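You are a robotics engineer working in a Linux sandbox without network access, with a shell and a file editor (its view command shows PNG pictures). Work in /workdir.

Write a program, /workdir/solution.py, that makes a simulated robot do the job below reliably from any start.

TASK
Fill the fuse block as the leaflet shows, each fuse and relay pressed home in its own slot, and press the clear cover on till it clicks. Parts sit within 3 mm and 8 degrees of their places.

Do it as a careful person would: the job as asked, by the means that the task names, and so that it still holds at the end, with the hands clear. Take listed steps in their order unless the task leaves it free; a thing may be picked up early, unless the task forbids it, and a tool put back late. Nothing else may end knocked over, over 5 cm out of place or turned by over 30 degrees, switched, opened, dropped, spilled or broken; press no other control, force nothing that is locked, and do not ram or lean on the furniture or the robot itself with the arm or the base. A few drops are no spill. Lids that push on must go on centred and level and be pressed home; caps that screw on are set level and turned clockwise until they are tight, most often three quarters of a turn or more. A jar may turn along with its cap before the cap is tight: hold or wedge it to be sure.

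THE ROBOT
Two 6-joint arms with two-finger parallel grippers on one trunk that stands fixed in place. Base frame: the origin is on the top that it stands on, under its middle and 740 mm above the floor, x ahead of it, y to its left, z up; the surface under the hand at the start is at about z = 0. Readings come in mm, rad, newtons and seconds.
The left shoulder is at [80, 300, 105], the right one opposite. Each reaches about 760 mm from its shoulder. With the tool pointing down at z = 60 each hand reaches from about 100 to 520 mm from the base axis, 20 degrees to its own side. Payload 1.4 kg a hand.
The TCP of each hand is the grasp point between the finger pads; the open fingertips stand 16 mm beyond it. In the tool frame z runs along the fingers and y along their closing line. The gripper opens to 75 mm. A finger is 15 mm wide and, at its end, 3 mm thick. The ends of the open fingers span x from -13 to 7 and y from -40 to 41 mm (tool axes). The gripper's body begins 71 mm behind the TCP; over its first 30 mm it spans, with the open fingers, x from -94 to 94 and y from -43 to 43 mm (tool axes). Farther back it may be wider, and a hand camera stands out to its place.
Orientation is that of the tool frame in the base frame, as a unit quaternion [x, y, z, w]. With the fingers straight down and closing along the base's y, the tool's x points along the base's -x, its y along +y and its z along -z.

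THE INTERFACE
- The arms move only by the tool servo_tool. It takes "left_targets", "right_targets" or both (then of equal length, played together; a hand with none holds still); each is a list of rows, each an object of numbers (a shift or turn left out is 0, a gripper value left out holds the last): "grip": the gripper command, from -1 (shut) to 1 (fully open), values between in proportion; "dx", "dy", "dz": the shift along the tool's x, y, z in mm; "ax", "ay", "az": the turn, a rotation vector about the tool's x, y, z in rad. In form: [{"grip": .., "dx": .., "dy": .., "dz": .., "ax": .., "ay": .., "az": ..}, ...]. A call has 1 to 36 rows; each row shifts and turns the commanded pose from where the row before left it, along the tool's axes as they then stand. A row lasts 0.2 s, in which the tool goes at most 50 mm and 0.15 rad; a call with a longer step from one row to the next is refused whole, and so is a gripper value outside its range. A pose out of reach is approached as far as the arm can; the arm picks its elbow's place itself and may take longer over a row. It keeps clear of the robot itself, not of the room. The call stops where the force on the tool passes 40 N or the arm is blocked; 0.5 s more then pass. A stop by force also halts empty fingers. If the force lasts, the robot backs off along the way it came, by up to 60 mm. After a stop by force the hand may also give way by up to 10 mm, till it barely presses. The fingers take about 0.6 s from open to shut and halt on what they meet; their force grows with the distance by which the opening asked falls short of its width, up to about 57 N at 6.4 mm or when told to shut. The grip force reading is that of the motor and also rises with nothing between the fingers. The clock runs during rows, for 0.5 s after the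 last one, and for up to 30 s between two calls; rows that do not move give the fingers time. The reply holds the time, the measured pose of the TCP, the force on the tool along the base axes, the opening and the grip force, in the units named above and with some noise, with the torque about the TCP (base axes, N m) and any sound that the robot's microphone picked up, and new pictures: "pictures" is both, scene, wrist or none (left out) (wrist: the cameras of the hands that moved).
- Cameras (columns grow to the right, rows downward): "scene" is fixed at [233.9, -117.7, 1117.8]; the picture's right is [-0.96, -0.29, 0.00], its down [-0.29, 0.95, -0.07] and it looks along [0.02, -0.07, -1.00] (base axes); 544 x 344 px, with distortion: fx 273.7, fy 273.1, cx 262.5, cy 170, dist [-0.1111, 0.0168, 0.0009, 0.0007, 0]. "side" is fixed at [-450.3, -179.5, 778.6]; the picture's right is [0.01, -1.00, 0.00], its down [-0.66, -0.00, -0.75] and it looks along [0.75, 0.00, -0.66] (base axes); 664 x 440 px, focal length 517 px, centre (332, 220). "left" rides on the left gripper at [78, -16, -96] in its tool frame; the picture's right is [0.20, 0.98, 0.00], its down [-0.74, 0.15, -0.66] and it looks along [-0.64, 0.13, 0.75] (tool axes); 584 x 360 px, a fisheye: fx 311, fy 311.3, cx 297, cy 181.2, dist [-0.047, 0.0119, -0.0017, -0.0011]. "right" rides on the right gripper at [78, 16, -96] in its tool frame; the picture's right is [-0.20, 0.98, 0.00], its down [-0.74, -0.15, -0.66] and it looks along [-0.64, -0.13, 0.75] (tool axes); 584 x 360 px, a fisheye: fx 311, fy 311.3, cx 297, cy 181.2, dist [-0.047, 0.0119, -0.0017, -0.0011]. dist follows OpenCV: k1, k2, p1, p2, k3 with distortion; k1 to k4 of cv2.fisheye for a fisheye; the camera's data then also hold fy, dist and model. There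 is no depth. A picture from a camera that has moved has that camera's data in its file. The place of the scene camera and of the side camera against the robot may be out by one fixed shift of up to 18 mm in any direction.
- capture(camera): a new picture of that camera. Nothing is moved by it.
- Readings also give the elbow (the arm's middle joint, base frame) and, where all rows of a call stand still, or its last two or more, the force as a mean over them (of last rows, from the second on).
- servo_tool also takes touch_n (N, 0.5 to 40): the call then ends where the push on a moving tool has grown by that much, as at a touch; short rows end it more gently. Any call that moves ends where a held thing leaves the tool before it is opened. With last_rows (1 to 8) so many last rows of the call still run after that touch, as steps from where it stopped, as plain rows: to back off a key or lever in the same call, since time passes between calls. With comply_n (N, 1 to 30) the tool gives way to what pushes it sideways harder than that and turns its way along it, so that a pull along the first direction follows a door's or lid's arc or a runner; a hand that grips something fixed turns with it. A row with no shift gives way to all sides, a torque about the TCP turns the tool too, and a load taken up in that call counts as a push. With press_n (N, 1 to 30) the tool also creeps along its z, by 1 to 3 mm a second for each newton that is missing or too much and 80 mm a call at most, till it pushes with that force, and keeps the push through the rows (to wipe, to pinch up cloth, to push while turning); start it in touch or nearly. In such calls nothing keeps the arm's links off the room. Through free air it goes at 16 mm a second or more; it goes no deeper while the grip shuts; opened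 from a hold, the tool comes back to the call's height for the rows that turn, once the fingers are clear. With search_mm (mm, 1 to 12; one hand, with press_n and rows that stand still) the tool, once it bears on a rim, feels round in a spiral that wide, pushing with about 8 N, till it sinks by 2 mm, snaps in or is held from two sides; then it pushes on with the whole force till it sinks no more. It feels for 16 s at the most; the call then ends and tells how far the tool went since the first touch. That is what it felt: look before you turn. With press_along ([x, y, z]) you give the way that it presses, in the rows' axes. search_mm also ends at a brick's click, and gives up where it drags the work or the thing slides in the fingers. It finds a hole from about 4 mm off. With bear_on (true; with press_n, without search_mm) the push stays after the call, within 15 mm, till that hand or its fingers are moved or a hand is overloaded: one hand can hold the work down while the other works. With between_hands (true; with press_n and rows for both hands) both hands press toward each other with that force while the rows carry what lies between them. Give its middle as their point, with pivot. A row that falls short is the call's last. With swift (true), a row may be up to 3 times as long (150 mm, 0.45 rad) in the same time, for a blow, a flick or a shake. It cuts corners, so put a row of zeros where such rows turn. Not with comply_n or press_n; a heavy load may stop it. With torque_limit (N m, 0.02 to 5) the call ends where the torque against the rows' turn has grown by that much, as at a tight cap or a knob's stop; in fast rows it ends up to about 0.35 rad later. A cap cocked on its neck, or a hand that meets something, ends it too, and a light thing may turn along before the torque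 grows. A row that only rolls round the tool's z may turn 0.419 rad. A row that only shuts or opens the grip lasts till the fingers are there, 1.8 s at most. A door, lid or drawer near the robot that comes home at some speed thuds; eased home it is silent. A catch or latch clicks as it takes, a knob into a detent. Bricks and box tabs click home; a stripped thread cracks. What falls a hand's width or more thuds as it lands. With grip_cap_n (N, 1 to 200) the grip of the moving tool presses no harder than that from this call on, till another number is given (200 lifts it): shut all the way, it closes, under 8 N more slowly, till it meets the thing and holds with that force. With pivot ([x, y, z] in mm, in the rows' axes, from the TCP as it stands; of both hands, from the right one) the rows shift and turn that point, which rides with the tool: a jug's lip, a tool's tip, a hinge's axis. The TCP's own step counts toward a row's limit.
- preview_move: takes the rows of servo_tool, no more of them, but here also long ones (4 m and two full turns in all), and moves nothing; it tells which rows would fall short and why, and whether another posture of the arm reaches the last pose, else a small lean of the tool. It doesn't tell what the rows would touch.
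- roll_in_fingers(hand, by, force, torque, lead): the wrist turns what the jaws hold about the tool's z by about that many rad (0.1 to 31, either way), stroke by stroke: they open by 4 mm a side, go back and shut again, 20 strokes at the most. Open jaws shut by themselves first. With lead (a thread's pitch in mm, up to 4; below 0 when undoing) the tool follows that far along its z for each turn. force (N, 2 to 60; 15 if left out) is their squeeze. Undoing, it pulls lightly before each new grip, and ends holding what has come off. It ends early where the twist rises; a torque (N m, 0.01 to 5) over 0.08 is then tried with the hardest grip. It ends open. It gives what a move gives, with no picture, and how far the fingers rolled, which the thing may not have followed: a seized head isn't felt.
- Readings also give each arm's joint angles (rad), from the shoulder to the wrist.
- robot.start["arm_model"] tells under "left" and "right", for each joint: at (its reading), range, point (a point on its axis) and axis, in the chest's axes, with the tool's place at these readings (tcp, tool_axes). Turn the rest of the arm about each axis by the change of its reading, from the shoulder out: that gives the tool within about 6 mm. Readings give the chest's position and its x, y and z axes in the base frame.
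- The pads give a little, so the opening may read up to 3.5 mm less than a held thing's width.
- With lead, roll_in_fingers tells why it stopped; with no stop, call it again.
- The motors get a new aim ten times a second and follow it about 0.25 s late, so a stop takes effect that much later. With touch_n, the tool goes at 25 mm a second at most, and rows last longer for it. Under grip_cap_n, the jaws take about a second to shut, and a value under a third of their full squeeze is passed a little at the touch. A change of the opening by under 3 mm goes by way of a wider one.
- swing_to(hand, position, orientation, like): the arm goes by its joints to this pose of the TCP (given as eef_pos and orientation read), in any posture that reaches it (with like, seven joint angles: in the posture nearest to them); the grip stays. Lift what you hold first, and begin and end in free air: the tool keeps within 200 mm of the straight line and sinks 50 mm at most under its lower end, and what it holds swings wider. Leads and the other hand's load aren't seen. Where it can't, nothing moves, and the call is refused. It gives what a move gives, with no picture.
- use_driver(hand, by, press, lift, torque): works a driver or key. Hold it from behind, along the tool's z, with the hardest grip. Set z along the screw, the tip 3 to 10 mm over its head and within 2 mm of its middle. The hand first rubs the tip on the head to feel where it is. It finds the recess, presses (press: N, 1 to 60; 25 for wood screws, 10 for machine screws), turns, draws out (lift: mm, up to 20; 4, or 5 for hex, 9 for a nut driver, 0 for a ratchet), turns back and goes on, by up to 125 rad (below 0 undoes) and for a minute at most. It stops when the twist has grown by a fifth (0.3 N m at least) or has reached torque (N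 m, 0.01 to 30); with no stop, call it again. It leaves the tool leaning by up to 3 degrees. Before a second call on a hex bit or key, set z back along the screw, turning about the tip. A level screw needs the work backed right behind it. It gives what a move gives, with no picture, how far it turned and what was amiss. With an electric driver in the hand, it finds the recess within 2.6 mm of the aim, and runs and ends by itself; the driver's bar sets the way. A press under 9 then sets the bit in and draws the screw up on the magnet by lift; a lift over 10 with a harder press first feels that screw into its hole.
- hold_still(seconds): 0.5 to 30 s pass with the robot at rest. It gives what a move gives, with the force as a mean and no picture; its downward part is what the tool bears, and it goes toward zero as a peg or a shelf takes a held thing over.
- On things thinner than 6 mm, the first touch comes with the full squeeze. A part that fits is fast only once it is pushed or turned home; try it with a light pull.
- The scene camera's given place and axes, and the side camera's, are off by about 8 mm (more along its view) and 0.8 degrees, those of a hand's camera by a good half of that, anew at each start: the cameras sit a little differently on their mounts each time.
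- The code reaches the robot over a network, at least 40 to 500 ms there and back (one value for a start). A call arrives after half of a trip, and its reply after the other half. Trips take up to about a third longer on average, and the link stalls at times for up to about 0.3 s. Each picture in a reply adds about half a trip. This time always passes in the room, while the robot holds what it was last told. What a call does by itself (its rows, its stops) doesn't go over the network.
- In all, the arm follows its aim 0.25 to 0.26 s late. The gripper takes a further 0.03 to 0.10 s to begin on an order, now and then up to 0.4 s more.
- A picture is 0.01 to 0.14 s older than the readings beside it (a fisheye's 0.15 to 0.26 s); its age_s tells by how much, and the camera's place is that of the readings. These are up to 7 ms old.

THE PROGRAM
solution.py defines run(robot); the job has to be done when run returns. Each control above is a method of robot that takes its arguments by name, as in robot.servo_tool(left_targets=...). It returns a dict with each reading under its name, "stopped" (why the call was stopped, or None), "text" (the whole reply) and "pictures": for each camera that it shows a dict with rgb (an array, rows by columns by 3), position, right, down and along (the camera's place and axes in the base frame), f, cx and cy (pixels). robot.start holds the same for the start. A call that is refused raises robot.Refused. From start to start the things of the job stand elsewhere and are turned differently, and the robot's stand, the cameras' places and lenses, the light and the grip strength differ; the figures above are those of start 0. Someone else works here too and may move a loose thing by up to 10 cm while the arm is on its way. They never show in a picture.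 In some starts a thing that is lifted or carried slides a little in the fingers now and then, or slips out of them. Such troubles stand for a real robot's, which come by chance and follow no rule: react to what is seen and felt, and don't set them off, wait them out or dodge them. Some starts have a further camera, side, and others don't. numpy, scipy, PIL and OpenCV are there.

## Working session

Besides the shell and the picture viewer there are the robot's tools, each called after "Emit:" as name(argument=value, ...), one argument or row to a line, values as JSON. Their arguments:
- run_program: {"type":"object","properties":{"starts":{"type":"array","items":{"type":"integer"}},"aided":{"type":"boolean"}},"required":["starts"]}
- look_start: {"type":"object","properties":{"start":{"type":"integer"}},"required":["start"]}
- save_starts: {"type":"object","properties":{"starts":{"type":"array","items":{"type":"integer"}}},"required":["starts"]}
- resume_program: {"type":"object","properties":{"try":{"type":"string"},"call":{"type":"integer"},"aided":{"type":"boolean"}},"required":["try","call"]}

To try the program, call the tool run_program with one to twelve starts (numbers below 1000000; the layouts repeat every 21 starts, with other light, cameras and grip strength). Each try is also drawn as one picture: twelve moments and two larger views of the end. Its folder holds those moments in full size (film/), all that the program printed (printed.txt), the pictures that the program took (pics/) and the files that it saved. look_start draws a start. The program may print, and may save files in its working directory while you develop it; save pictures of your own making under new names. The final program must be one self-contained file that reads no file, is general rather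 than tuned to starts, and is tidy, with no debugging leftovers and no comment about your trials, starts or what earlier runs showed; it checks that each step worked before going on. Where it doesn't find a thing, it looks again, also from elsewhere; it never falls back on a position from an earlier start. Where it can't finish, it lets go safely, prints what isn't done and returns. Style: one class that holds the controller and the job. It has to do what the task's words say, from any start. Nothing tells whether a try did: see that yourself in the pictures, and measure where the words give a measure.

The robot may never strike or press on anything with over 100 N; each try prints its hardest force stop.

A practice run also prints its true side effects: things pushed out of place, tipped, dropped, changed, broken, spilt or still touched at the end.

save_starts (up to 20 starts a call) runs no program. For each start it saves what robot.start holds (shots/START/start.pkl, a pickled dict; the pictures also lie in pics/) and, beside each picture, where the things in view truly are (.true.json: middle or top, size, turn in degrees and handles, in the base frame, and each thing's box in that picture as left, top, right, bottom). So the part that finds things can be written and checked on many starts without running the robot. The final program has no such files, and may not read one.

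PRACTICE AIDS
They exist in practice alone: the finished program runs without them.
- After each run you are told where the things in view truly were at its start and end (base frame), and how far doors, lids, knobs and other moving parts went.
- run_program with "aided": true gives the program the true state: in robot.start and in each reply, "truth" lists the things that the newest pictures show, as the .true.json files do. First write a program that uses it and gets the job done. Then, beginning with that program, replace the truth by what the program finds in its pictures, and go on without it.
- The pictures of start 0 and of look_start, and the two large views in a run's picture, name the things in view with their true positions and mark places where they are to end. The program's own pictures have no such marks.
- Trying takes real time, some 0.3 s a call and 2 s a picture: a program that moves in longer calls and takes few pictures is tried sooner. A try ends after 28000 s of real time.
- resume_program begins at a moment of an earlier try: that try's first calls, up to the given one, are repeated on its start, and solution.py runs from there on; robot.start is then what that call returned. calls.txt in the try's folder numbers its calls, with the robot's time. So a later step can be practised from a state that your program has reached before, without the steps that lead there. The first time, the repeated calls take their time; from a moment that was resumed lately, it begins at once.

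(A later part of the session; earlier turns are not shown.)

```bash
cd /workdir; cat src/c_calib.py src/d_scene.py src/e_fit.py
```

```text
    # ---- Pictures ----

    @staticmethod
    def make_view(picture):
        left, _, right = np.linalg.svd(np.stack([picture[key] for key in ("right", "down", "along")], 1))
        rgb = np.asarray(picture["rgb"], np.float32)
        return Record(rgb=rgb, grey=cv2.cvtColor(rgb, cv2.COLOR_RGB2GRAY),
                      pose=pose(picture["position"], left @ right),
                      focal=np.array([picture["f"], picture.get("fy", picture["f"])]),
                      centre=np.array([picture["cx"], picture["cy"]]),
                      dist=np.r_[picture.get("dist", ()), np.zeros(5)], fisheye=picture.get("model") == "fisheye",
                      arm=None, free=np.ones(rgb.shape[:2], np.float32), paints={})

    def look(self, arm):
        """A view from a hand's camera, taken at rest, with its true pose and the gripper masked out."""
        self.send(arm, [], still=1, pictures="wrist")
        view = self.make_view(self.reply["pictures"][arm.name])
        view.arm, view.joints, view.opening = arm, arm.joints, self.width(arm)
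        view.pose = self.camera(arm, view.joints)
        self.mask_gripper(view)
        self.balance(view, self.block)
        return view

    def mask_gripper(self, view):
        arm = view.arm
        camera = arm.mount @ nudge(arm.mount_error)
        hidden = np.zeros(view.grey.shape, np.uint8)
        pieces = [np.array([(x, side * (view.opening / 2 + y), z) for z, back, thickness in pair
                            for x in (back, FINGER_FRONT) for y in (-0.5, thickness)])
                  for side in (-1, 1) for pair in zip(FINGER_PROFILE, FINGER_PROFILE[1:])]
        pieces += [corners((-98, y, -95), (9, y + 13, -55)) for y in range(-65, 65, 13)]
        for piece in pieces:
            cv2.fillConvexPoly(hidden, cv2.convexHull(np.round(project(view, piece, camera)).astype(np.int32)), 1)
        reach = 3 if arm.calibrated else 41
        view.free = 1 - cv2.dilate(hidden, np.ones((reach, reach), np.uint8)).astype(np.float32)

    def viewpoint(self, arm, target, distance, axes, up=0.25):
        """The posture that shows a target from a distance, `up` rad from the picture's middle, or None."""
        sight = axes @ arm.mount[:3, :3] @ (0, -np.sin(up), np.cos(up))
        joints = self.joints_for(arm, pose(target - distance * sight - axes @ arm.mount[:3, 3], axes), 0.06)
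        if joints is None or sight[2] > -0.4:
            return None
        hand = np.vstack([self.hand_points(arm, FULL_OPENING), arm.load])
        return joints if self.room(arm, joints, self.furniture(), hand) > (12 if arm.calibrated else 35) else None

    # ---- The block, and calibrating the arms on it ----

    @staticmethod
    def draw_face():
        """The block's face as its sockets are printed, and the patches of it that can be matched."""
        points = grid(MAP_SIZE, 4 * MAP_SCALE)
        face, patches = np.full(points.shape[:2], 22, np.float32), []

        def paint(x, y, width, depth, grey):
            face[np.ix_(np.abs(points[:, 0, 1] - y) < depth / 2, np.abs(points[0, :, 0] - x) < width / 2)] = grey

        for kind, _, x, y in PLAN:
            (width, depth), slots = SOCKETS[kind]
            paint(x, y, width, depth, 60)
            for dx, dy, wide, deep in slots:
                paint(x + dx, y + dy, wide + 2.4, deep + 2.4, 130)
                paint(x + dx, y + dy, wide, deep, 19)
            if kind == "relay":
                paint(x, y - 14.4, 22.2, 2.2, 175)
            patches.append((x, y + 1.5, width + 6, depth + 3))
        face = cv2.resize(face, None, fx=0.25, fy=0.25, interpolation=cv2.INTER_AREA)
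        return cv2.GaussianBlur(face, (0, 0), 1.5), patches

    def learn_labels(self, views):
        """Adds the printed labels to the face, so that it is known with the sockets filled."""
        points = apply(self.block, grid(MAP_SIZE, MAP_SCALE))
        total, weights = self.face * 1e-9, 1e-9
        for view in views:
            pixels = project(view, points, self.block @ view.in_block)
            sight = apply(self.block, view.in_block[:3, 3]) - points
            distance = np.linalg.norm(sight, axis=-1)
            weight = (sample(view.free, pixels) > 0.999) * (sight[..., 2] / distance * (150 / distance) ** 2) ** 3
            total, weights = total + weight * sample(view.grey, pixels), weights + weight
        self.face = (total / weights).astype(np.float32)
        self.face_patches += [(x + dx, y - SOCKETS[kind][0][1] / 2 - 4.7, 15, 9)
                              for kind, _, x, y in PLAN for dx in (-7.5, 7.5)]

    def search_block(self, view, middle, reach, yaws):
        """Score and pose of the best match of the whole block within reach of a place."""
        scale = 0.5
        points = grid(PLATE_SIZE, scale)
        template = np.zeros(points.shape[:2], np.float32)
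        inside = (np.abs(points[..., :2]) < np.array(FACE_SIZE) / 2).all(-1)
        face = cv2.GaussianBlur(self.face, (0, 0), 4)
        template[inside] = sample(face, (points[inside][:, :2] + np.array(MAP_SIZE) / 2) * MAP_SCALE)
        for kind, _, x, y in PLAN:
            template[(np.abs(points[..., :2] - (x, y - SOCKETS[kind][0][1] / 2 - 5, )) < (13, 2.5)).all(-1)] = 100
        template[~inside] = 80
        template = cv2.GaussianBlur(template, (0, 0), 1)[4:-4, 13:-13]
        area = grid(np.array(template.shape[::-1]) / scale + 2 * reach, scale)
        best = (-1.0, None)
        for yaw in yaws:
            frame = pose((*middle[:2], FACE_Z), turn(Z * yaw))
            pixels = project(view, apply(frame, area))
            image, free = sample(view.grey, pixels), sample(view.free, pixels)
            level = np.percentile(image[free > 0.5], 60) if free.max() > 0.5 else 1
            image = np.where(free > 0.5, np.minimum(image, 1.3 * level), 0.5 * level).astype(np.float32)
            score, offset = best_match(cv2.GaussianBlur(image, (0, 0), 0.7), template)
            if score > best[0]:
                best = (score, frame @ pose((*offset / scale, 0)))
        return best

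    def sight_block(self, view, block, reaches, doubt):
        """Fits the camera's pose in the block's frame to the printed face; False if too little of it shows.

        doubt tells by how many mm the camera may be from where it is thought to be.
        """
        camera = thought = inverse(block) @ view.pose
        usual = doubt * np.repeat((1, 0.005), 3)
        for reach in reaches:
            points, pixels = [], []
            for x, y, width, depth in self.face_patches:
                patch = grid((width, depth), MAP_SCALE) + (x, y, 0)
                template = sample(self.face, (patch[..., :2] + np.array(MAP_SIZE) / 2) * MAP_SCALE - 0.5)
                window = grid((np.array(template.shape[::-1]) + 2 * round(reach * MAP_SCALE)) / MAP_SCALE, MAP_SCALE)
                score, offset = best_match(sample(view.grey, project(view, window + (x, y, 0), camera)), template)
                shift = np.r_[offset / MAP_SCALE, 0]
                if score > 0.7 and sample(view.free, project(view, patch[::3, ::3] + shift, camera)).min() > 0.5:
                    points.append((x, y, 0))
                    pixels.append(project(view, shift + (x, y, 0), camera))
            if len(points) < 4 or np.linalg.svd(points - np.mean(points, 0))[1][1] < min(doubt - 5, 15):
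                return False

            def misses(values):
                return np.r_[(project(view, points, thought @ nudge(values)) - pixels).ravel(), 0.2 * values / usual]

            fit = least_squares(misses, difference(thought, camera), loss="cauchy", f_scale=0.5, x_scale=usual)
            camera = thought @ nudge(fit.x)
        if np.median(np.abs(fit.fun[:-6])) > 0.3:
            return False
        view.patches = len(points)
        view.in_block, view.spread = camera, 0.2 ** 2 * np.linalg.inv(fit.jac.T @ fit.jac)
        return True

    def seen_block(self, view, block):
        """The block's pose as a view shows it, which takes up what the calibration missed; else the pose given."""
        return view.pose @ inverse(view.in_block) if self.sight_block(view, block, (5, 1.5), 1.5) else block

    def find_fingertips(self, arm):
        """The open fingertips, in the tool frame and as pixels: their edges are in all the sightings."""
        lens, camera = arm.sightings[0], arm.mount @ nudge(arm.mount_error)
        slope = [np.linalg.norm(np.gradient(view.rgb, axis=(0, 1)), axis=(0, 3)) for view in arm.sightings]
        image = np.mean([np.sqrt(each) for each in slope], 0) ** 2
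        tips = []
        for side in (-1, 1):
            mark = np.array([FINGER_FRONT, side * FULL_OPENING / 2, 16])
            pixel = project(lens, mark, camera)
            outline = np.array([(x, side * (FULL_OPENING / 2 + y), z) for z, back, thickness in FINGER_PROFILE[:4]
                                for x in (back, FINGER_FRONT) for y in (0, thickness - 1)])
            hull = cv2.convexHull(np.round((project(lens, outline, camera) - pixel + (20, 10)) * 4 - 0.5).astype(np.int32))
            template = cv2.polylines(np.zeros((160, 160), np.float32), [hull], True, 1.0, 3)
            template = cv2.GaussianBlur(cv2.resize(template, (40, 40), interpolation=cv2.INTER_AREA), (0, 0), 0.9)
            window = sample(image, pixel + (0, 10) + grid((110, 110), 1)[..., :2])
            score, offset = best_match(window, template)
            if score > 0.5:
                tips.append((mark, pixel + offset))
        return tips

    def adjust(self, arm, tips=()):
        """Fits the arm's stand, joint zeros and camera mount to its sightings; the worker also places the block."""
        block, leads = self.block, arm is self.worker
        usual = np.r_[np.array([100, 100, 0.2]) * (1 if leads else 1e-6), np.array([0.4, 0.7, 0.7, 1.5, 1.5, 2.5]) * DEG,
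                      np.full(3, 4.0), np.full(3, 0.6 * DEG), np.full(2, 1e-4 if leads else 12), 3, DEG, DEG]
        weights = []
        for view in arm.sightings:
            here = self.camera(arm, view.joints)
            play = slopes(lambda joints: difference(here, self.camera(arm, joints)), view.joints)
            play = play * DEG * np.array([0.06, 0.04, 0.04, 0.06, 0.05, 0.06])
            weights.append(np.linalg.cholesky(np.linalg.inv(view.spread + play @ play.T)).T)

        def misses(scaled):
            place, arm.offsets, arm.mount_error, arm.stand_error = np.split(scaled * usual, (3, 9, 15))
            self.block = block @ pose((*place[:2], 0), turn(Z * place[2]))
            arm.stand = pose(arm.base) @ nudge(np.r_[arm.stand_error, 0])
            result = [weight @ difference(self.camera(arm, view.joints), self.block @ view.in_block)
                      for view, weight in zip(arm.sightings, weights)]
            result += [(project(arm.sightings[0], mark, arm.mount @ nudge(arm.mount_error)) - pixel) / 0.5
                       for mark, pixel in tips]
            return np.concatenate(result + [scaled])

        start = np.r_[np.zeros(3), arm.offsets, arm.mount_error, arm.stand_error] / usual
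        fit = least_squares(misses, start, loss="soft_l1", f_scale=2.0, max_nfev=30)
        return np.sqrt(np.mean(misses(fit.x) ** 2))

    def calibration_posture(self, arm, used):
        """The posture showing the block that differs most from those used so far."""
        options = []
        outward = heading(self.block[:3, 3] - arm.base)
        for _ in range(1500):
            axes = downward(outward + self.random.uniform(-2.0, 2.0), self.random.uniform(-0.5, 0.7),
                            self.random.uniform(-0.7, 0.7))
            joints = self.viewpoint(arm, self.block[:3, 3], self.random.uniform(170, 330), axes, 0.3)
            if joints is not None and apply(inverse(self.block), self.camera(arm, joints)[:3, 3])[2] > 120:
                options.append(joints)
            if len(options) == 40:
                break
        if not options:
            raise Setback("the %s hand cannot look at the block" % arm.name)
        if not used:
            return min(options, key=lambda joints: self.camera(arm, joints)[2, 2] + abs(joints[5]) / 3)
        return max(options, key=lambda joints: np.linalg.norm((used - joints) * (2, 2, 2, 2, 1.5, 0.8), axis=1).min())

    def calibrate(self, arm, wanted=10):
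        """Looks at the block from many sides, to learn where the hand truly is for what its joints read."""
        self.set_opening(arm, FULL_OPENING)
        used = []
        for _ in range(3 * wanted):
            used.append(self.calibration_posture(arm, used))
            try:
                self.travel(arm, used[-1], still=1)
            except Setback:
                continue
            view = self.look(arm)
            yaw = heading(self.block[:, 0])
            wide = len(arm.sightings) < 2
            _, block = self.search_block(view, self.block[:3, 3], 70 if wide else 20,
                                         yaw + DEG * (np.arange(-9, 10, 1.5) if wide else np.arange(-2, 3, 2)))
            if not self.sight_block(view, block, (7, 3, 1.5), 30):
                continue
            arm.sightings.append(view)
            tips = self.find_fingertips(arm) if len(arm.sightings) >= 4 else ()
            arm.calibrated = self.adjust(arm, tips) < 2 and len(tips) == 2
            if arm.calibrated and len(arm.sightings) >= wanted:
                return
        if not arm.calibrated:
            raise Setback("the %s hand could not be calibrated on the block" % arm.name)

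    # ---- The table ----

    @staticmethod
    def balance(view, frame):
        """Adds to a view its colours as they would be with the mat at its usual green."""
        points = apply(frame, grid((900, 700), 0.1) * (1, 1, 0)) * (1, 1, 0)
        pixels = project(view, points)
        colours = sample(view.rgb, pixels)[sample(view.free, pixels) > 0.99]
        tints = np.log(colours[:, ::2] + 2) - np.log(colours[:, 1:2] + 2)
        green = (tints[:, 0] < -0.2) & (tints[:, 1] < -0.08) & (colours[:, 1] > 25)
        mat = np.median(colours[green], 0) if green.sum() > 30 else MAT
        view.colours = view.rgb * (MAT / mat).astype(np.float32)
        tint = np.log(view.colours[..., ::2] + 4) - np.log(view.colours[..., 1:2] + 4)
        view.off_mat = np.linalg.norm(tint - np.log((MAT[::2] + 4) / (MAT[1] + 4)), axis=-1).astype(np.float32)

    def find_leaflet(self, view, block):
        """The middle of the leaflet's lower edge: where white board rises from the mat behind the block."""
        white = (view.off_mat > 0.2) & (view.colours.min(-1) > MAT[1])
        evidence = cv2.GaussianBlur((white * 1.0 - (view.off_mat < 0.15)).astype(np.float32) * view.free, (0, 0), 1)
        slope = np.array([0, np.sin(27 * DEG), np.cos(27 * DEG)])
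        row, column = np.linspace(-200, 200, 21)[:, None] * X, np.linspace(10, 130, 9)[:, None] * slope
        points = np.vstack([row + 8 * slope, column - 203 * X, column + 203 * X,
                            row - 8 * Y, column - 220 * X, column + 220 * X])
        signs = np.repeat((1, -1), len(points) // 2)
        best = (-np.inf, block @ pose((0, 270, -FACE_Z)))
        for size, scale, yaws in (((500, 340), 1 / 8, np.arange(-24, 25, 2)), ((20, 16), 0.5, np.arange(-2, 2.1, 0.5))):
            middle, places = best[1], grid(size, scale).reshape(-1, 3)
            for yaw in yaws:
                axes = turn(Z * yaw * DEG)
                scores = sample(evidence, project(view, apply(middle, places[:, None] + points @ axes.T))) @ signs
                if scores.max() > best[0]:
                    best = (scores.max(), middle @ pose(places[scores.argmax()], axes))
        return best[0] / len(points), best[1]

    # ---- Fitting shapes to pictures ----

    @staticmethod
    def paint(view, colour):
        """How much each pixel of a balanced view has a colour, from 0 to 1."""
        if colour not in view.paints:
            hue, saturation, value = cv2.split(cv2.cvtColor(cv2.GaussianBlur(view.colours, (0, 0), 0.6), cv2.COLOR_RGB2HSV))
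            if colour in HUES:
                off = np.abs((hue - HUES[colour] + 180) % 360 - 180)
                near = ramp(off, 30, 20) if colour in ("green", "blue") else ramp(off, 14, 9)
                amount = near * ramp(saturation - 8 / (value + 1), 0.38, 0.54)
            elif colour == "black":
                amount = ramp(value, 55, 35) * ramp(view.off_mat, 0.08, 0.2)
            else:
                amount = ramp(view.off_mat, 0.1, 0.24) * ramp(saturation, 0.4, 0.3) * ramp(value, 25, 45)
            view.paints[colour] = amount.astype(np.float32)
        return view.paints[colour]

    def in_sight(self, view, points):
        """Which points are in the picture and not behind the gripper."""
        pixels = project(view, points)
        inside = ((pixels > 4) & (pixels < np.array(view.grey.shape[::-1]) - 5)).all(-1)
        if view.arm is None or not len(points):
            return inside
        eye = (view.arm.mount @ nudge(view.arm.mount_error))
        local = apply(eye @ inverse(view.pose), points)
        levels = np.r_[np.arange(17.0, -30, -1.5), np.arange(-30, -90, -5)]
        share = (levels - local[:, 2:]) / (eye[2, 3] - local[:, 2:] + 1e-9)
        x, y = (local[:, axis, None] + share * (eye[axis, 3] - local[:, axis, None]) for axis in (0, 1))
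        z, back, thickness = np.array(FINGER_PROFILE[::-1]).T
        beside = np.abs(y) - view.opening / 2
        finger = (beside > -1) & (beside < np.interp(levels, z, thickness) + 1)
        blocked = (finger | (levels < -55) & (np.abs(y) < 66)) & (share > 0) & (share < 1)
        return inside & ~(blocked & (x < FINGER_FRONT + 1) & (x > np.interp(levels, z, back) - 1)).any(1)

    def outline(self, view, shape, frame, blades=True):
        """The visible points on a shape's outline: their numbers, their pixels and the way outward from these."""
        eye = apply(inverse(frame), view.pose[:3, 3])
        facing = (shape.faces @ eye - (shape.faces * shape.points[:, None]).sum(-1)) > 0
        chosen = np.flatnonzero((facing[:, 0] != facing[:, 1]) & (shape.on_body | blades))
        chosen = chosen[~hidden_by(shape.boxes, shape.points[chosen], eye)]
        chosen = chosen[self.in_sight(view, apply(frame, shape.points[chosen]))]
        points = shape.points[chosen]
        pixels, along, out = project(view, apply(frame, [points, points + 0.1 * shape.ways[chosen],
                                                         points + 0.1 * shape.faces[chosen].sum(1)]))
        across = unit((along - pixels)[:, ::-1] * (1, -1))
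        return chosen, pixels, across * np.sign(((out - pixels) * across).sum(1))[:, None]

    def find_edges(self, view, pixels, outward, reach, colour=None):
        """How far out from each pixel an edge lies, and how clear it is; with a colour, the edge of that colour."""
        steps = np.arange(-reach - 2, reach + 2.1, 0.5)
        spots = pixels[:, None] + outward[:, None] * steps[:, None]
        if colour:
            total = np.cumsum(sample(self.paint(view, colour), spots), 1)
            scores = (2 * total[:, 4:-4] - total[:, :-8] - total[:, 8:]) / 4
        else:
            line = sample(view.colours, spots)
            scores = np.linalg.norm(line[:, 5:-3] - line[:, 3:-5], axis=-1) / 40
        steps, rows = steps[4:-4], np.arange(len(pixels))
        best = (scores * (1 - 0.4 * (steps / reach) ** 2))[:, 1:-1].argmax(1) + 1
        before, peak, after = (scores[rows, best + i] for i in (-1, 0, 1))
        fraction = np.clip((before - after) / np.minimum(2 * (before - 2 * peak + after), -1e-6), -1, 1)
        return steps[best] + 0.5 * fraction - 0.25 * bool(colour), ramp(peak, 0.12, 0.5) * (np.abs(fraction) < 1)

    def fit_shape(self, views, shape, frame, colour, prior, reaches=(6, 3, 0, 0, 0)):
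        """Moves a shape until its outline lies on the edges in the views; gives its pose, its spread and the views.

        prior gives weighted misses for a pose. A reach in pixels seeks the colour's border, 0 any edge close by.
        All views but the last may shift a little, since the arm's pose is not known to the pixel.
        """
        given, count = views, len(views)
        views = [Record(**vars(view)) for view in given]
        usual = np.r_[np.full(3, 10.0), np.ones(3), np.tile((1.5, 1.5, 0.12), count - 1), 0.01, 0.01, 0.12]
        for reach in reaches:
            rows, misses, weights = [], [], []
            for index, view in enumerate(views):
                chosen, pixels, outward = self.outline(view, shape, frame, blades=not reach)
                if not len(chosen):
                    continue
                miss, clear = self.find_edges(view, pixels, outward, reach or 2, colour if reach else None)
                points = shape.points[chosen]
                moved = project(view, apply(frame, points + 0.01 * np.eye(3)[:, None])) - pixels
                shift = (moved * outward).sum(-1).T / 0.01
                own = np.kron(np.arange(count) == index, np.c_[outward, np.ones(len(chosen))])
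                rows.append(np.hstack([shift, np.cross(points, shift), own]))
                misses.append(miss)
                weights.append(clear * np.where(shape.on_body[chosen], 1, 0.5))
            if not rows:
                return frame, np.diag(usual[:6] ** 2), views
            rows, misses, weights = np.vstack(rows), np.concatenate(misses), np.concatenate(weights)
            pull = slopes(lambda values: prior(frame @ nudge(values)), np.zeros(6))
            known = np.diag(usual ** -2)
            known[:6, :6] += pull.T @ pull
            shifts = np.ravel([(*(view.centre - first.centre), 0) for view, first in zip(views, given)])
            back = np.r_[pull.T @ prior(frame), shifts / usual[6:] ** 2]
            step, scale = np.zeros(len(usual)), 0.3 + 0.25 * reach
            for widening in (4, 2, 1, 1):
                trust = weights / (1 + ((misses - rows @ step) / (scale * widening)) ** 2) / (2 * scale) ** 2
                information = known + rows.T @ (rows * trust[:, None])
                step = np.linalg.solve(information, rows.T @ (trust * misses) - back)
            frame = frame @ nudge(step)
            for view, shift in zip(views, step[6:].reshape(-1, 3)):
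                view.centre = view.centre + shift[:2]
        return frame, np.linalg.inv(information)[:6, :6], views

    def agreement(self, views, shape, frame):
        """The shares of the body's outline and of the blades' outline that lie on edges in the views."""
        scores, on_body = [np.zeros(0)], [np.zeros(0, bool)]
        for view in views:
            chosen, pixels, outward = self.outline(view, shape, frame)
            if len(chosen):
                miss, clear = self.find_edges(view, pixels, outward, 2)
                scores.append(clear * ramp(np.abs(miss), 1.5, 0.5))
                on_body.append(shape.on_body[chosen])
        scores, on_body = np.concatenate(scores), np.concatenate(on_body)
        return tuple((scores[chosen].sum() + 0.6) / (chosen.sum() + 3) for chosen in (on_body, ~on_body))

    def overlap(self, view, shape, frame, colour):
        """How well the body's silhouette covers a patch of its colour, and no less than that patch."""
        pixels = project(view, apply(frame, shape.corners[:8]))
        low = np.clip(pixels.min(0) - 6, 0, view.grey.shape[::-1]).astype(int)
        high = np.clip(pixels.max(0) + 7, 0, view.grey.shape[::-1]).astype(int)
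        window = np.s_[low[1]:high[1], low[0]:high[0]]
        amount, free = self.paint(view, colour)[window], view.free[window]
        if not amount.size:
            return 0.0
        inside = np.zeros(amount.shape, np.uint8)
        cv2.fillConvexPoly(inside, cv2.convexHull(np.round((pixels - low) * 16).astype(np.int32)), 1, shift=4)
        return float((amount * inside * free).sum() / ((np.maximum(amount, inside) * free).sum() + 10))
```

```bash
cd /workdir; cat src/g_plan.py src/h_hand.py src/y_job.py
```

```text
    # ---- Planning how to hold a part and where to take it ----

    def fixtures(self):
        """The frames and boxes of the block and the holders: what a part may lie on."""
        boxes = [box((*PLATE_SIZE, PLATE_Z), -FACE_Z * Z), box((*BODY_SIZE, LEDGE_Z), -FACE_Z * Z),
                 box((*FACE_SIZE, FACE_Z), -FACE_Z * Z), box((130, 30, 18), (0, 66, -31))]
        boxes += [box((14, 14, 17), (x, y, -FACE_Z)) for x in (-117, 117) for y in (-60, 60)]
        return [(self.block, each) for each in boxes] + [(each.frame, each.shape.boxes[0]) for each in self.holders]

    def obstacles(self, part):
        """The solids that the hand must miss when it takes a part, widened a little for what is not known."""
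        solids = [solid(pose(), (-2000, -2000, -100), (2000, 2000, 0))] + self.backdrop()
        solids += [solid(frame, low - (2, 2, 0), high + (2, 2, 0)) for frame, (low, high) in self.fixtures()]
        for other in self.parts + [self.cover] * bool(self.cover):
            low, high = other.shape.corners.min(0), other.shape.corners.max(0)
            if other is part:
                solids += [solid(part.frame, *part.shape.boxes[1])] * (part is self.cover)
            elif other is self.cover:
                solids += [solid(other.frame, low - 6, high + 6) for low, high in other.shape.boxes]
            elif other.sure:
                solids.append(solid(other.frame, low - 2, high + 2))
            else:
                reach = np.linalg.norm(other.shape.size) / 2 + 3
                middle = apply(other.frame, other.shape.middle)
                solids.append(solid(pose(middle), (-reach, -reach, -middle[2]), (reach, reach, np.ptp(other.shape.corners[:, 2]) - middle[2])))
        return solids

    @staticmethod
    def resting(shape, axes, place):
        """The pose of a part that rests with the given axes, its body's middle above a place."""
        return pose(place - axes @ shape.middle * (1, 1, 0) - (shape.corners @ axes[2]).min() * Z, axes)

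    @staticmethod
    def ways_to_hold(frame):
        """Tool axes in a part's frame, with the jaws on two opposite faces and the fingers coming from above."""
        for axis, sign in product(range(3), (1, -1)):
            closing, first = sign * np.eye(3)[axis], np.roll(np.eye(3)[axis], 1)
            for angle in np.arange(0, 360, 5) * DEG if abs(frame[2, axis]) < 0.6 else ():
                along = np.cos(angle) * first + np.sin(angle) * np.roll(first, 1)
                if frame[2, :3] @ along < -0.55:
                    yield np.stack([np.cross(closing, along), closing, along], 1)

    @staticmethod
    def grip(part, axes, frames):
        """The tool's pose in a part's frame: deep on the body, but above what the part rests on in each frame."""
        shape = part.shape
        place = shape.middle - axes @ (TIP - (5 + shape.size[2] / 9) * Z)
        tips = FINGER_END @ axes.T
        for frame in frames:
            up = frame[2, :3]
            floor = (shape.corners[:8] @ up).min() + (1.5 + shape.size[2] / 12) * (up[2] > 0.9)
            place = place + up * max(0.0, floor - ((tips + place) @ up).min())
        return pose(place, axes)

    def opening_for(self, arm, tool, width, solids, spare=0.0):
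        """The widest useful opening with which the hand is clear at a pose and can rise from it, or None."""
        joints = self.joints_for(arm, tool, 0.04 + spare / 40)
        if joints is None or self.joints_for(arm, shifted(tool, 45 * Z)) is None:
            return None
        near = [each for each in solids if np.linalg.norm(np.maximum(np.abs(apply(each[0], tool[:3, 3])) - each[1], 0)) < 330]
        for play in (14, 10, 7, 5):
            hand = self.hand_points(arm, min(width + play + spare, FULL_OPENING))
            gaps = self.gaps(arm, joints, near, hand)
            needed = np.full(len(gaps), 4.0 + spare)
            needed[:len(hand)] = np.linalg.norm((hand - TIP) * (1, 0, 1), axis=1) * (0.035 + spare / 100) - 0.8
            if (gaps > needed).all():
                return min(width + play, FULL_OPENING)
        return None

    def find_move(self, arm, part, frame, targets, solids, spare=0.0):
        """The easiest move that takes a part from a pose to one of the targets, or None."""
        options = []
        for axes in self.ways_to_hold(frame):
            axis = int(np.abs(axes[:, 1]).argmax())
            if part.shape.size[axis] > FULL_OPENING - 8:
                continue
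            for target in targets:
                ends = frame, target.frame
                if slant(target.frame[:3, :3] @ axes) > 57 * DEG or target.home and axis == 2:
                    continue
                grip = self.grip(part, axes, ends)
                joints = [self.joints_for(arm, end @ grip, 0.04 + spare / 40) for end in ends]
                if joints[0] is not None and joints[1] is not None:
                    cost = sum(4 * slant(end @ grip) ** 2 + 0.03 * each[5] ** 4 + 0.3 * max(0, 1 - each[2]) for end, each in zip(ends, joints))
                    cost += {"cover": (1, 0, 9), "relay": (0, 0, 3)}.get(part.kind, (0, 1, 3))[axis]
                    options.append(Record(arm=arm, axes=axes, grip=grip, target=target, width=part.shape.size[axis], cost=cost))
        for move in sorted(options, key=lambda move: move.cost)[:40]:
            move.opening = self.opening_for(arm, frame @ move.grip, move.width, solids, spare)
            move.release = move.opening and self.opening_for(arm, move.target.frame @ move.grip, move.width, solids, spare)
            if move.release:
                return move
        return None

    def free_places(self, part, solids):
        """Places where a part can be put down in the working arm's reach: on the block's face, then on the mat."""
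        reach = np.linalg.norm(np.ptp(part.shape.corners, axis=0)) / 2 + 12
        face = apply(self.block, [(x, 33, 0) for x in (0, -30, 30, -55, 55)] if part.kind in ("small", "maxi") else np.zeros((0, 3)))
        mat = apply(self.block, grid((900, 600), 1 / 30).reshape(-1, 3)) * (1, 1, 0)
        local, out = apply(inverse(self.block), mat)[:, :2], np.linalg.norm((mat - self.worker.base)[:, :2], axis=1)
        mat = mat[(local > BENCH_LOW + 90).all(1) & (out > 190) & (out < 400) & (mat[:, 0] > 90) & (np.hypot(mat[:, 0], mat[:, 1]) > 140)]
        room = np.minimum(distance_to_solids(mat + 5 * Z, solids[1:]), 110)
        mat = mat[np.argsort(-room)][:(room > reach).sum()]
        chosen = list(face[distance_to_solids(face + (reach + 1) * Z, solids) > reach - 1])
        for place in mat:
            if all(np.linalg.norm(place - other) > 50 for other in chosen) and len(chosen) < 16:
                chosen.append(place)
        return chosen

    def next_targets(self, part, frame, slot, places):
        """The poses that bring a part nearer to its slot: the slot itself, or else lying or standing on the mat."""
        flips = (0,) if part.kind == "relay" else (0, np.pi)
        homes = [Record(frame=self.block @ slot @ pose(axes=turn(Z * flip)), home=True) for flip in flips]
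        if frame[2, 2] > 0.6 or frame[2, 2] > -0.6 and part.kind != "relay":
            return homes
        axes = [turn(X * np.pi / 2), turn(-X * np.pi / 2)] if frame[2, 2] < -0.6 else [np.eye(3)]
        return [Record(frame=self.resting(part.shape, turn(Z * yaw) @ each, place), home=False)
                for place in [place for place in places if place[2] < 1][:4] for each in axes
                for yaw in heading(place - self.worker.base) + np.arange(4) * np.pi / 2]

    def plan(self, part, slot):
        """The next move for a part: onward if that can be done, or else to a place from which it can."""
        solids = self.obstacles(part)
        places = self.free_places(part, solids)
        move = self.find_move(self.worker, part, part.frame, self.next_targets(part, part.frame, slot, places), solids)
        if move:
            return move
        up = np.eye(3)[np.abs(part.frame[2, :3]).argmax()]
        up = part.frame[:3, :3] @ up * np.sign(part.frame[2, :3] @ up)
        level = turn(unit(np.cross(up, Z)) * np.arccos(np.clip(up[2], -1, 1))) @ part.frame[:3, :3]
        for arm in (self.worker, self.helper):
            if not any(self.opening_for(arm, part.frame @ self.grip(part, axes, [part.frame]), np.abs(axes[:, 1]) @ part.shape.size, solids)
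                       for axes in self.ways_to_hold(part.frame)):
                continue
            fallback = None
            for place in places:
                moves = []
                for yaw in np.arange(0, 360, 15) * DEG:
                    stage = Record(frame=self.resting(part.shape, turn(Z * yaw) @ level, place), home=False)
                    first = self.find_move(arm, part, part.frame, [stage], solids)
                    onward = first and self.find_move(self.worker, part, stage.frame, self.next_targets(part, stage.frame, slot, places), solids, 4)
                    if onward:
                        moves.append((first.cost + onward.cost, yaw, first))
                    elif first and (fallback is None or first.cost < fallback.cost):
                        fallback = first
                if moves:
                    return min(moves)[2]
            if fallback:
                return fallback
        raise Setback("neither hand can take hold of it")

    # ---- Taking a part and putting it down ----

    @staticmethod
    def lowest(frame, points):
        return apply(frame, points)[:, 2].min()

    def hover(self, part, move):
        """The tool's pose above a part, from which the hand's camera sees it between the fingers."""
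        tool = part.frame @ move.grip
        top = apply(part.frame, part.shape.corners)[:, 2].max()
        return shifted(tool, np.clip(top + 20 - self.lowest(tool, FINGER_END), 35, 45) * Z)

    def take(self, part, move):
        """Lowers the open hand around a part, onto its support if the part is thin, and lifts it."""
        arm, shape, tool = move.arm, part.shape, part.frame @ move.grip
        floor = self.lowest(part.frame, shape.corners)
        touches = self.lowest(tool, FINGER_END) < floor + 1.5
        rise = apply(part.frame, shape.corners)[:, 2].max() + 3 - self.lowest(tool, FINGER_END)
        self.settle(arm, shifted(tool, rise * Z), 1.0 if part.kind == "small" else 1.5)
        self.move_by(arm, -(rise + 4 * touches) * Z, still=1)
        tool = self.tool(arm)
        if touches:
            tool = shifted(tool, (floor - self.lowest(tool, FINGER_END)) * Z)
        self.set_opening(arm, 0)
        found = inverse(tool) @ part.frame
        axes = turn(np.cross(found[:3, :3] @ move.axes[:, 1], Y)) @ found[:3, :3]
        part.hold = pose(apply(found, shape.middle) * (1, 0, 1) - axes @ shape.middle, axes)
        part.felt = part.frame[2, :3] * touches
        part.width, part.carried, part.views = move.width, True, []
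        arm.load = apply(part.hold, shape.corners)
        self.check_hold(arm, part)
        self.move_by(arm, 45 * Z, 10)
        self.check_hold(arm, part)

    def check_hold(self, arm, part):
        if not -4 < self.width(arm) - part.width < 1.5:
            raise Setback("it is not between the fingers")

    def let_go(self, part, move):
        """Opens the hand and takes it up from a part."""
        arm = move.arm
        self.set_opening(arm, move.release)
        part.carried, arm.load = False, np.zeros((0, 3))
        self.move_by(arm, 45 * Z, 10)

    def put_down(self, part, move):
        arm, frame = move.arm, move.target.frame
        tool = frame @ inverse(part.hold)
        self.travel(arm, self.posture(arm, shifted(tool, 40 * Z)))
        self.check_hold(arm, part)
        self.glide(arm, shifted(tool, 6 * Z), lag=True)
        self.move_by(arm, -9 * Z, 2.5, still=1)
        self.check_hold(arm, part)
        middle = apply(self.tool(arm) @ part.hold, part.shape.middle)
        part.frame = shifted(frame, (middle - apply(frame, part.shape.middle)) * (1, 1, 0))
        self.let_go(part, move)

    # ---- Pressing a part home ----

    def fit_held(self, part, view, ground=None):
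        """Corrects how a part sits in the fingers from a view; ground is the block's pose if the part stands on it."""
        shape, hold, tool = part.shape, part.hold, self.tool(view.arm, view.joints)
        foot = shape.corners[:, 2].min() * Z

        def height(frame):
            return apply(inverse(ground) @ frame, foot)[2] + 0.2

        def prior(frame):
            now = inverse(tool) @ frame
            slide = apply(now, shape.middle) - apply(hold, shape.middle)
            misses = [slide / (2, 0.5, 2), [slide @ hold[:3, :3] @ part.felt / 0.2],
                      turn_vector(now[:3, :3] @ hold[:3, :3].T) / (0.012, 0.025, 0.012)]
            return np.concatenate(misses + [[height(frame) / 0.1 if ground is not None else 0]])

        frame, _, _ = self.fit_shape([view], shape, tool @ hold, part.colour, prior,
                                     (5, 3, 0, 0, 0) if part.colour in HUES else (0,) * 5)
        part.hold = inverse(tool) @ frame

    def push(self, arm, start, point, forces):
        """Leans on a point with a series of forces, by aiming the soft joints beyond a posture; False if stopped."""
        local = apply(inverse(self.tool(arm)), point)
        lever = slopes(lambda joints: apply(self.tool(arm, joints), local), arm.joints)
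        path = []
        for force in forces:
            path += self.in_steps(arm, (path or [arm.command])[-1], start + force @ lever / STIFFNESS, 12)
        return self.send(arm, path, still=2)

    def line_up(self, part, move, slot):
        """Stands the part on its slot, lightly; gives the block's pose as seen there and what the part is off by."""
        arm, block, foot = move.arm, self.block, part.shape.corners[:, 2].min() * Z

        def tool(height):
            return shifted(block @ slot, height * Z - foot) @ inverse(part.hold)

        self.travel(arm, self.posture(arm, tool(30)), still=1)
        self.check_hold(arm, part)
        view = self.look(arm)
        block = self.seen_block(view, block)
        self.fit_held(part, view)
        for _ in range(5):
            self.settle(arm, tool(3), 0.8)
            self.move_by(arm, -7.5 * Z, 1.5, still=1)
            self.check_hold(arm, part)
            view = self.look(arm)
            block = self.seen_block(view, block)
            self.fit_held(part, view, block)
            yield block, apply(inverse(block @ slot) @ self.tool(arm) @ part.hold, foot) * (1, 1, 0) @ slot[:3, :3].T
            self.move_by(arm, 12 * Z)

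    def insert(self, part, move):
        arm, slot = move.arm, inverse(self.block) @ move.target.frame
        foot = part.shape.corners[:, 2].min() * Z
        for block, off in self.line_up(part, move, slot):
            self.note(part, off)
            if abs(off[0]) > 2.5 or abs(off[1]) > 2.5:
                continue
            rest, point = arm.command, apply(self.tool(arm) @ part.hold, foot)
            start = self.posture(arm, shifted(self.tool(arm, rest), -block[:3, :3] @ off))
            along, across, _ = block[:3, :3].T
            self.heard.clear()
            self.push(arm, start, point, [1.5 * side * way - 2 * Z for way in (across, along) for side in (1, -1)] + [-2 * Z])
            for force in PRESSES:
                self.push(arm, start, point, np.linspace(0.5, 1, 4)[:, None] * -force * Z)
                self.note(part, force)
                if "snap" in self.heard:
                    self.push(arm, self.posture(arm, shifted(self.tool(arm, start), foot / 2)), point, [0 * Z])
                    part.frame, part.home = move.target.frame, True
                    return self.let_go(part, move)
            self.push(arm, rest, point, [0 * Z])
        raise Setback("it does not go into its slot")

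    # ---- The job ----

    def draw_in(self, arm):
        """Shuts a hand and draws it straight in toward its shoulder, out of any nook that it starts in."""
        self.set_opening(arm, 0)
        outward = (self.tool(arm, arm.command)[:3, 3] - arm.base) * (1, 1, 0)
        self.move_by(arm, -unit(outward) * np.clip(np.linalg.norm(outward) - 210, 0, 120), 20)

    def park(self, arm):
        """Folds an arm and turns it away from the block."""
        goal = np.array([-arm.sign * 1.95, -0.4, 1.7, 1.3, 0, 0])
        if np.abs(arm.command - goal).max() > 0.1:
            self.travel(arm, goal)

    def get_bearings(self):
        """Finds the block and the leaflet, and calibrates the arm that is nearer to the block."""
        view = self.make_view(self.reply["pictures"]["scene"])
        _, self.block = self.search_block(view, np.array([300.0, 0]), 480, np.arange(0, 360, 5) * DEG)
        self.balance(view, self.block)
        _, self.leaflet = self.find_leaflet(view, self.block)
        behind = inverse(self.block) @ self.leaflet
        self.worker, self.helper = sorted(self.arms, key=lambda arm: np.linalg.norm(self.block[:3, 3] - arm.base))
        self.draw_in(self.helper)
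        self.park(self.helper)
        self.calibrate(self.worker, 10)
        self.leaflet = self.block @ behind
        self.learn_labels(self.worker.sightings)
```

```bash
cd /workdir; cat exp.py e2.py devutil.py solution.py last.sh build.sh
```

```text
import sys; sys.path.insert(0,'/workdir')
from devutil import *
from mont import mont
class Exp(FuseBlockJob):
    def begin(j,robot):
        j.out=open('out.txt','w'); j.ims=[]; j.labs=[]; j.robot.log=[]
        j.reply=dict(j.reply); 
    def p(j,*a): print(*[round(x,2) if isinstance(x,float) else x for x in a],file=j.out,flush=True)
    def pic(j,v,shape,frame,lab,h=60,s=2.6):
        j.ims.append(overlay(j,v,shape,frame,h,s)); j.labs.append(lab); mont(j.ims,4,1,'m.png',j.labs)
    def raw(j,v,centre,lab,h=60,s=2.6):
        j.pic(v,SHAPES['small'],pose((0,0,-900)),lab,h,s) if centre is None else None
    def guess(j,k):
        t=j.T[k]; hold=[u for u in j.T if u['name']=='fuse holder'][0]
        TB=pose((*hold['centre'][:2],44),turn(Z*hold['yaw']*DEG))@pose((270,0,0))
        colour,kind=t['name'].split()[:2]; kind={'cube':'relay'}.get(kind,kind); shape=SHAPES[kind]
        R=turn(Z*t['yaw']*DEG)@turn(X*t['tilt']*DEG); cm=np.array((0,0,(shape.size[2]-BLADE_LENGTHS[kind])/2))
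        return Record(kind=kind,colour=colour,shape=shape,frame=j.block@inverse(TB)@pose(np.array(t['centre'])-R@cm,R))
    def see(j,a):
        v=j.look(a); j.balance(v,j.block); return v
    def snap(j,part,v,R=12,flips=True):
        f=part.frame; best=None
        for F in ([f,pose(apply(f,part.shape.middle))@pose(axes=turn(Z*np.pi))@pose(-apply(f,part.shape.middle))@f] if flips else [f]):
            g=max([shifted(F,(dx,dy,0)) for dx in np.arange(-R,R+1,2) for dy in np.arange(-R,R+1,2)],key=lambda g:j.overlap(v,part.shape,g,part.colour))
            g,_,_=j.fit_shape([v],part.shape,g,part.colour,lambda h,f=g: np.r_[(h[2,:3]-f[2,:3])/0.01,(h[2,3]-f[2,3])/1])
            sc=np.dot(j.agreement([v],part.shape,g),(1,.5))
            if best is None or sc>best[0]: best=(sc,g)
        part.frame=best[1]; return best[0]
    def state(j,a,lab=''):
        r=j.reply; j.p(lab,'t',round(r['t'],1),'tip',apply(inverse(j.block)@j.tool(a),TIP),'cmd',apply(inverse(j.block)@j.tool(a,a.command),TIP),'F',np.array(r[a.name+'_ft_force']),'w',r[a.name+'_width'],r[a.name+'_gripper_force'],r['stopped'],[l for l in r['text'].split('\n') if not l.startswith(('left_','right_','t:','chest','right joints','left joints'))])
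    def mark(j,name='state.pkl'):
        a=j.worker; j.send(a,[],still=1); keep={k:vars(j).pop(k) for k in ('out','ims','labs')}; dump(j,name); vars(j).update(keep); j.p('MARK',name,j.robot.n); j.send(a,[],still=1)
def fresh(robot):
    j=Exp(Spy(robot)); j.begin(robot); s,T=all_truth(robot.start); j.T=T
    c=[t for t in T if 'cover' in t['name']][0]; j.cover=pose([*c['centre'][:2],0],turn(Z*c['yaw']*DEG))
    j.get_bearings(); return j
def again(robot,name):
    j=restore(robot,name,Exp); j.begin(robot); return j
from exp import *
def setup(robot,name,first=False):
    j=restore(robot,name,E2); j.begin(robot)
    if first:
        j.heard=[]; j.learn_labels(j.worker.sightings); h=[u for u in j.T if u['name']=='fuse holder'][0]
        TB=pose((*h['centre'][:2],44),turn(Z*h['yaw']*DEG))@pose((270,4,0)); load_truth(j,j.T,j.block@inverse(TB))
    return j
class E2(Exp):
    def note(j,part,what):
        a=j.worker; j.p('   note',round(j.reply['t']),what,'F',np.array(j.reply.get(a.name+'_mean force',j.reply[a.name+'_ft_force'])),'z %.1f'%((j.tool(a)@part.hold)[2,3]-44),j.heard,j.reply['stopped'])
    def fit_held(j,part,view,ground=None):
        h0=part.hold; super().fit_held(part,view,ground); S=part.shape; f=j.tool(view.arm,view.joints)@part.hold
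        j.p('   held',ground is not None,getattr(view,'patches',0),'moved',apply(part.hold,S.middle)-apply(h0,S.middle),turn_vector(part.hold[:3,:3]@h0[:3,:3].T)/DEG,np.array(j.agreement([view],S,f)),'w',j.width(view.arm))
        j.pic(view,S,f,'held',*({'cover':(180,0.867)}.get(part.kind,(78,2))))
    def do(j,part,slot):
        for k in range(4):
            m=j.plan(part,slot); a=m.arm
            j.p(part.kind,'t',round(j.reply['t']),'axis',np.abs(m.axes[:,1]).argmax(),'slant',round(slant(part.frame@m.grip)/DEG),round(slant(m.target.frame@m.grip)/DEG),m.opening,m.release,m.target.home,j.posture(a,part.frame@m.grip)/DEG,j.posture(a,m.target.frame@m.grip)/DEG)
            j.set_opening(a,m.opening); j.travel(a,j.posture(a,j.hover(part,m)),still=1); v=j.look(a); f0=part.frame
            if part.kind in('small','maxi'): j.snap(part,v,8,flips=k==0 and abs(part.frame[2,2])<.5 and False)
            else: part.frame,_,_=j.fit_shape([v],part.shape,f0,part.colour,lambda h: np.r_[(h[2,:3]-f0[2,:3])/0.01,(h[2,3]-f0[2,3])/0.5],(8,5,3,0,0,0))
            j.p('  seen',difference(f0,part.frame)*(1,1,1,57,57,57)); j.pic(v,part.shape,part.frame,'hover',*({'cover':(180,0.867)}.get(part.kind,(78,2))))
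            j.take(part,m); j.p('  taken',j.width(a),apply(part.hold,part.shape.middle),part.felt)
            if m.target.home: return j.insert(part,m)
            j.put_down(part,m)
def slot(k): return pose((*PLAN[k][2:],0))
def tr(j,part):
    t=[t for t in j.reply.get('truth',[]) if t['name'].startswith(part.colour) and part.kind.replace('relay','cube') in t['name']]
    TB=pose((374.5,-219.2,44),turn(-Z*45*DEG))
    return [(apply(inverse(TB),u['centre']).round(1).tolist(),u['yaw'],u['tilt']) for u in t]
def seen(j,part,S,lab,pic=False):
    a=j.worker; v=j.look(a); b=j.seen_block(v,j.block); f=inverse(b@S)@j.tool(a)@part.hold
    j.p(lab,getattr(v,'patches',0),'tips',apply(f,part.shape.corners[:,2].min()*Z),turn_vector(f)/DEG,'F',np.array(j.reply[a.name+'_ft_force']),j.heard,tr(j,part))
    if pic: j.pic(v,part.shape,j.tool(a)@part.hold,lab,78,2)
    return b
import sys,pickle,copy,time; sys.path[:0]=['/workdir','/workdir/tmp']
from job import *
import job
np.set_printoptions(precision=2,suppress=True,linewidth=200)
def slim(v):
    d={k:x for k,x in vars(v).items() if k not in('grey','colours','off_mat','arm','free','rgb','paints')}
    d['rgb']=v.rgb.astype(np.uint8); d['free']=v.free.astype(np.uint8); d['arm']=v.arm.name if v.arm else None
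    return d
def fat(d):
    v=Record(**d); v.rgb=v.rgb.astype(np.float32); v.free=v.free.astype(np.float32); v.grey=cv2.cvtColor(v.rgb,cv2.COLOR_RGB2GRAY); v.paints={}; return v
def all_truth(start):
    from cam import truth
    f=[t for t in start['truth'] if t['name']=='leaflet'][0]
    for s in range(21):
        T=truth(s)
        if sum(any(t['name']==u['name'] and t['centre']==u['centre'] for u in T) for t in start['truth'])>=len(start['truth'])-1: return s,T

def offline(L):
    j=FuseBlockJob.__new__(FuseBlockJob); j.arms=L['arms']; j.block=L['block']; j.leaflet=L.get('leaflet'); j.holders=[]; j.parts=[]; j.cover=None
    j.face,j.face_patches=j.draw_face(); j.random=np.random.default_rng(0)
    return j
def wake(j,d):
    v=fat(d); v.arm=next((a for a in j.arms if a.name==d['arm']),None); j.balance(v,j.block); return v
def overlay(j,v,shape,frame,h=40,s=4,centre=None,flip=True):
    c=project(v,apply(frame,shape.middle) if centre is None else centre).round().astype(int)
    im=cv2.copyMakeBorder(v.rgb.astype(np.uint8)[:,:,::-1],400,400,400,400,0)
    c=np.clip(c,-200,700); im=im[c[1]+400-h:c[1]+400+h,c[0]+400-h:c[0]+400+h]
    im=cv2.resize(im,None,fx=s,fy=s,interpolation=cv2.INTER_CUBIC)
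    ch,px,out=j.outline(v,shape,frame)
    for k,p in zip(ch,px): cv2.circle(im,tuple((((p-c+h+0.5)*s-0.5)*16).astype(int)),14,(0,255,255) if shape.on_body[k] else (255,0,255),-1,cv2.LINE_AA,4)
    return im[::-1,::-1].copy() if flip else im

class Spy:
    """counts calls, logs replies"""
    def __init__(s,robot,n=0): s.robot=robot; s.start=robot.start; s.n=n; s.Refused=robot.Refused; s.log=[]
    def __getattr__(s,k):
        def f(**kw):
            r=getattr(s.robot,k)(**kw); s.n+=1; return r
        return f
def dump(j,name):
    r=j.robot; j.robot=None; rep=j.reply; j.reply={k:v for k,v in rep.items() if k!='pictures'}
    for a in j.arms:
        for v in a.sightings: v.paints={}
    pickle.dump((vars(j),r.n),open(name,'wb')); j.robot=r; j.reply=rep
def restore(robot,name,cls=None):
    d,n=pickle.load(open(name,'rb')); cls=cls or FuseBlockJob; j=cls.__new__(cls); vars(j).update(d); j.robot=Spy(robot,n); return j
def load_truth(j,T,M):
    j.parts=[]; j.holders=[]
    for t in T:
        n=t['name']; R=turn(Z*t['yaw']*DEG)@turn(X*t['tilt']*DEG)
        if n in('fuse holder','relay holder'):
            j.holders.append(Record(frame=M@pose((*t['centre'][:2],0),R),shape=make_shape([box(HOLDERS[n[0]=='r'])]))); continue
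        if n=='leaflet' or 'holder' in n or not ('fuse' in n or 'relay' in n): continue
        colour,kind=n.split()[:2]; kind={'cube':'relay','fuse':'cover'}.get(kind,kind); S=SHAPES[kind]; cm=(S.corners.min(0)+S.corners.max(0))/2
        f=pose(np.array(t['centre'])-R@cm,R); low=apply(f,S.corners)[:,2].min(); f[2,3]-=low-min((0,10,18),key=lambda z:abs(z-low)) if min(abs(low-z) for z in (0,10,18))<1.5 else 0
        p=Record(kind=kind,colour='black' if kind=='cover' else colour,shape=S,frame=M@f,sure=True,home=False,carried=False,views=[])
        if kind=='cover': j.cover=p
        else: j.parts.append(p)
import sys; sys.path.insert(0,'/workdir')
from e2 import *
def run(robot):
    j=setup(robot,'/workdir/runs/019_start10/s1.pkl'); P=j.parts; p=P[6]; a=j.worker; j.heard=[]
    def insert(part,m): j.move=m
    j.insert=insert; j.do(p,slot(6)); del j.insert; m=j.move; S=inverse(j.block)@m.target.frame; j.p(S)
    foot=-12.7*Z; b=j.block
    tool=lambda d: shifted(b@S,b[:3,:3]@d-foot)@inverse(p.hold)
    j.travel(a,j.posture(a,tool((0,0,30))),still=1); j.mark('s2.pkl'); b=seen(j,p,S,'hover',True)
    for y in (-5,-3,-1,1,3):
        j.settle(a,tool((-1.5,y-1.5,3)),1.2,2); j.move_by(a,-7.5*Z,1.5,still=1); seen(j,p,S,'y%d'%y,y==-1)
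        rest=a.command; pt=apply(j.tool(a)@p.hold,foot); j.push(a,rest,pt,[-3*Z,-6*Z,-9*Z]); seen(j,p,S,'    9N',y==-1)
        j.push(a,rest,pt,[0*Z]); j.move_by(a,14*Z)
cd /workdir; d=$(ls -d runs/* | tail -1); echo $d; cat $d/out.txt; tail -n 12 $d/printed.txt; cp $d/m.png tmp/m.png 2>/dev/null; date
cd /workdir; cat src/[a-z]_*.py > job.py
```

```bash
cd /workdir; sh last.sh; cat runs/021_start10/calls.txt | tail -60 | cut -c1-200 | head -20; ls runs/021_start10 runs/021_start10/pics | head -60
```

```text
runs/021_start10
maxi t 111 axis 0 slant 0 0 43.2 43.2 False [-24.03   1.4  129.59  52.03   1.57  47.42] [14.65 21.72 93.97 67.21  1.2  71.09]
  seen [ 1.02 -0.85 -2.17  0.04 -0.32  0.13]
  taken 28.2 [ 0.58  0.   11.54] [ 0.  1. -0.]
maxi t 136 axis 0 slant 45 45 43.2 43.2 True [ 47.1   30.67 100.8   65.88  44.19 -70.82] [  2.45  -9.63 135.86  20.18 -27.42 -34.56]
  seen [ 1.07 -0.99 -0.63  0.26  0.67 -0.04]
  taken 27.9 [-1.34  0.   12.27] [-0.  1. -0.]
[[ -1.  -0.   0.   0.]
 [  0.  -1.   0. -10.]
 [  0.   0.   1.   0.]
 [  0.   0.   0.   1.]]
MARK s2.pkl 67
hover 19 tips [-0.94 -1.6  35.78] [-0.61  0.56  0.1 ] F [-0.3  0.9  0.5] [] [([0.9, -5.9, 55.0], 135.0, 2)]
y-5 26 tips [ 0.29  3.99 -1.93] [-0.56  0.4   0.21] F [-0.2 -0.5  1.8] [] [([-0.5, -11.5, 17.0], 135.0, 1)]
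    9N 14 tips [ 0.01  2.65 -8.09] [0.02 0.77 0.29] F [4.6 1.9 5.9] [] [([-0.5, -10.1, 11.0], 135.0, 2)]
y-3 26 tips [ 0.45  2.83 -3.06] [-0.44  0.34  0.3 ] F [1.4 1.3 1.1] [] [([-0.5, -10.1, 16.0], 135.0, 1)]
    9N 21 tips [ 0.08  2.56 -8.06] [-0.2   0.27  0.35] F [1.6 0.4 6.2] [] [([-0.5, -10.1, 11.0], 135.0, 1)]
y-1 26 tips [ 1.57  1.66 -2.67] [-0.24 -0.01  0.24] F [ 0.4 -0.5  3.7] [] [([-1.2, -9.4, 16.0], 135.0, 1)]
    9N 22 tips [ 0.11  2.61 -8.51] [0.2  0.05 0.  ] F [1.8 0.6 7.6] [] [([-0.5, -10.1, 10.0], 135.0, 1)]
y1 26 tips [-0.17 -1.42 -1.87] [-0.69  0.31  0.02] F [ 0.  -0.7  2.4] [] [([0.2, -6.6, 17.0], 135.0, 2)]
    9N 25 tips [-0.09 -1.47 -2.09] [-0.78  0.38  0.06] F [ 1.1  0.3 11.1] [] [([0.2, -6.6, 17.0], 135.0, 2)]
y3 26 tips [ 0.69 -3.14 -1.86] [-0.36  0.15  0.07] F [0.6 0.1 2.3] [] [([-0.5, -4.5, 17.0], 135.0, 1)]
    9N 25 tips [ 0.49 -3.77 -2.1 ] [-0.76  0.29  0.32] F [-0.2 -0.3 10.9] [] [([-0.5, -4.5, 17.0], 135.0, 2)]
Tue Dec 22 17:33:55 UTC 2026
46 111.1 s servo_tool
47 114.0 s servo_tool
48 119.2 s servo_tool
49 120.0 s servo_tool
50 122.2 s servo_tool
51 123.9 s servo_tool
52 125.2 s servo_tool
53 126.9 s servo_tool
54 130.4 s servo_tool
55 131.8 s servo_tool
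56 133.4 s servo_tool
57 134.7 s servo_tool
58 136.4 s servo_tool
59 137.5 s servo_tool
60 144.5 s servo_tool
61 145.4 s servo_tool
62 147.4 s servo_tool
63 149.1 s servo_tool
64 150.3 s servo_tool
65 152.0 s servo_tool
runs/021_start10:
calls.txt
film
film.png
m.png
out.txt
pics
printed.txt
s2.pkl
solution.py

runs/021_start10/pics:
069_right.json
069_right.png
084_right.json
084_right.png
093_right.json
093_right.png
098_right.json
098_right.png
100_right.json
100_right.png
106_right.json
106_right.png
108_right.json
108_right.png
114_right.json
114_right.png
116_right.json
116_right.png
122_right.json
122_right.png
124_right.json
124_right.png
130_right.json
130_right.png
132_right.json
132_right.png
```

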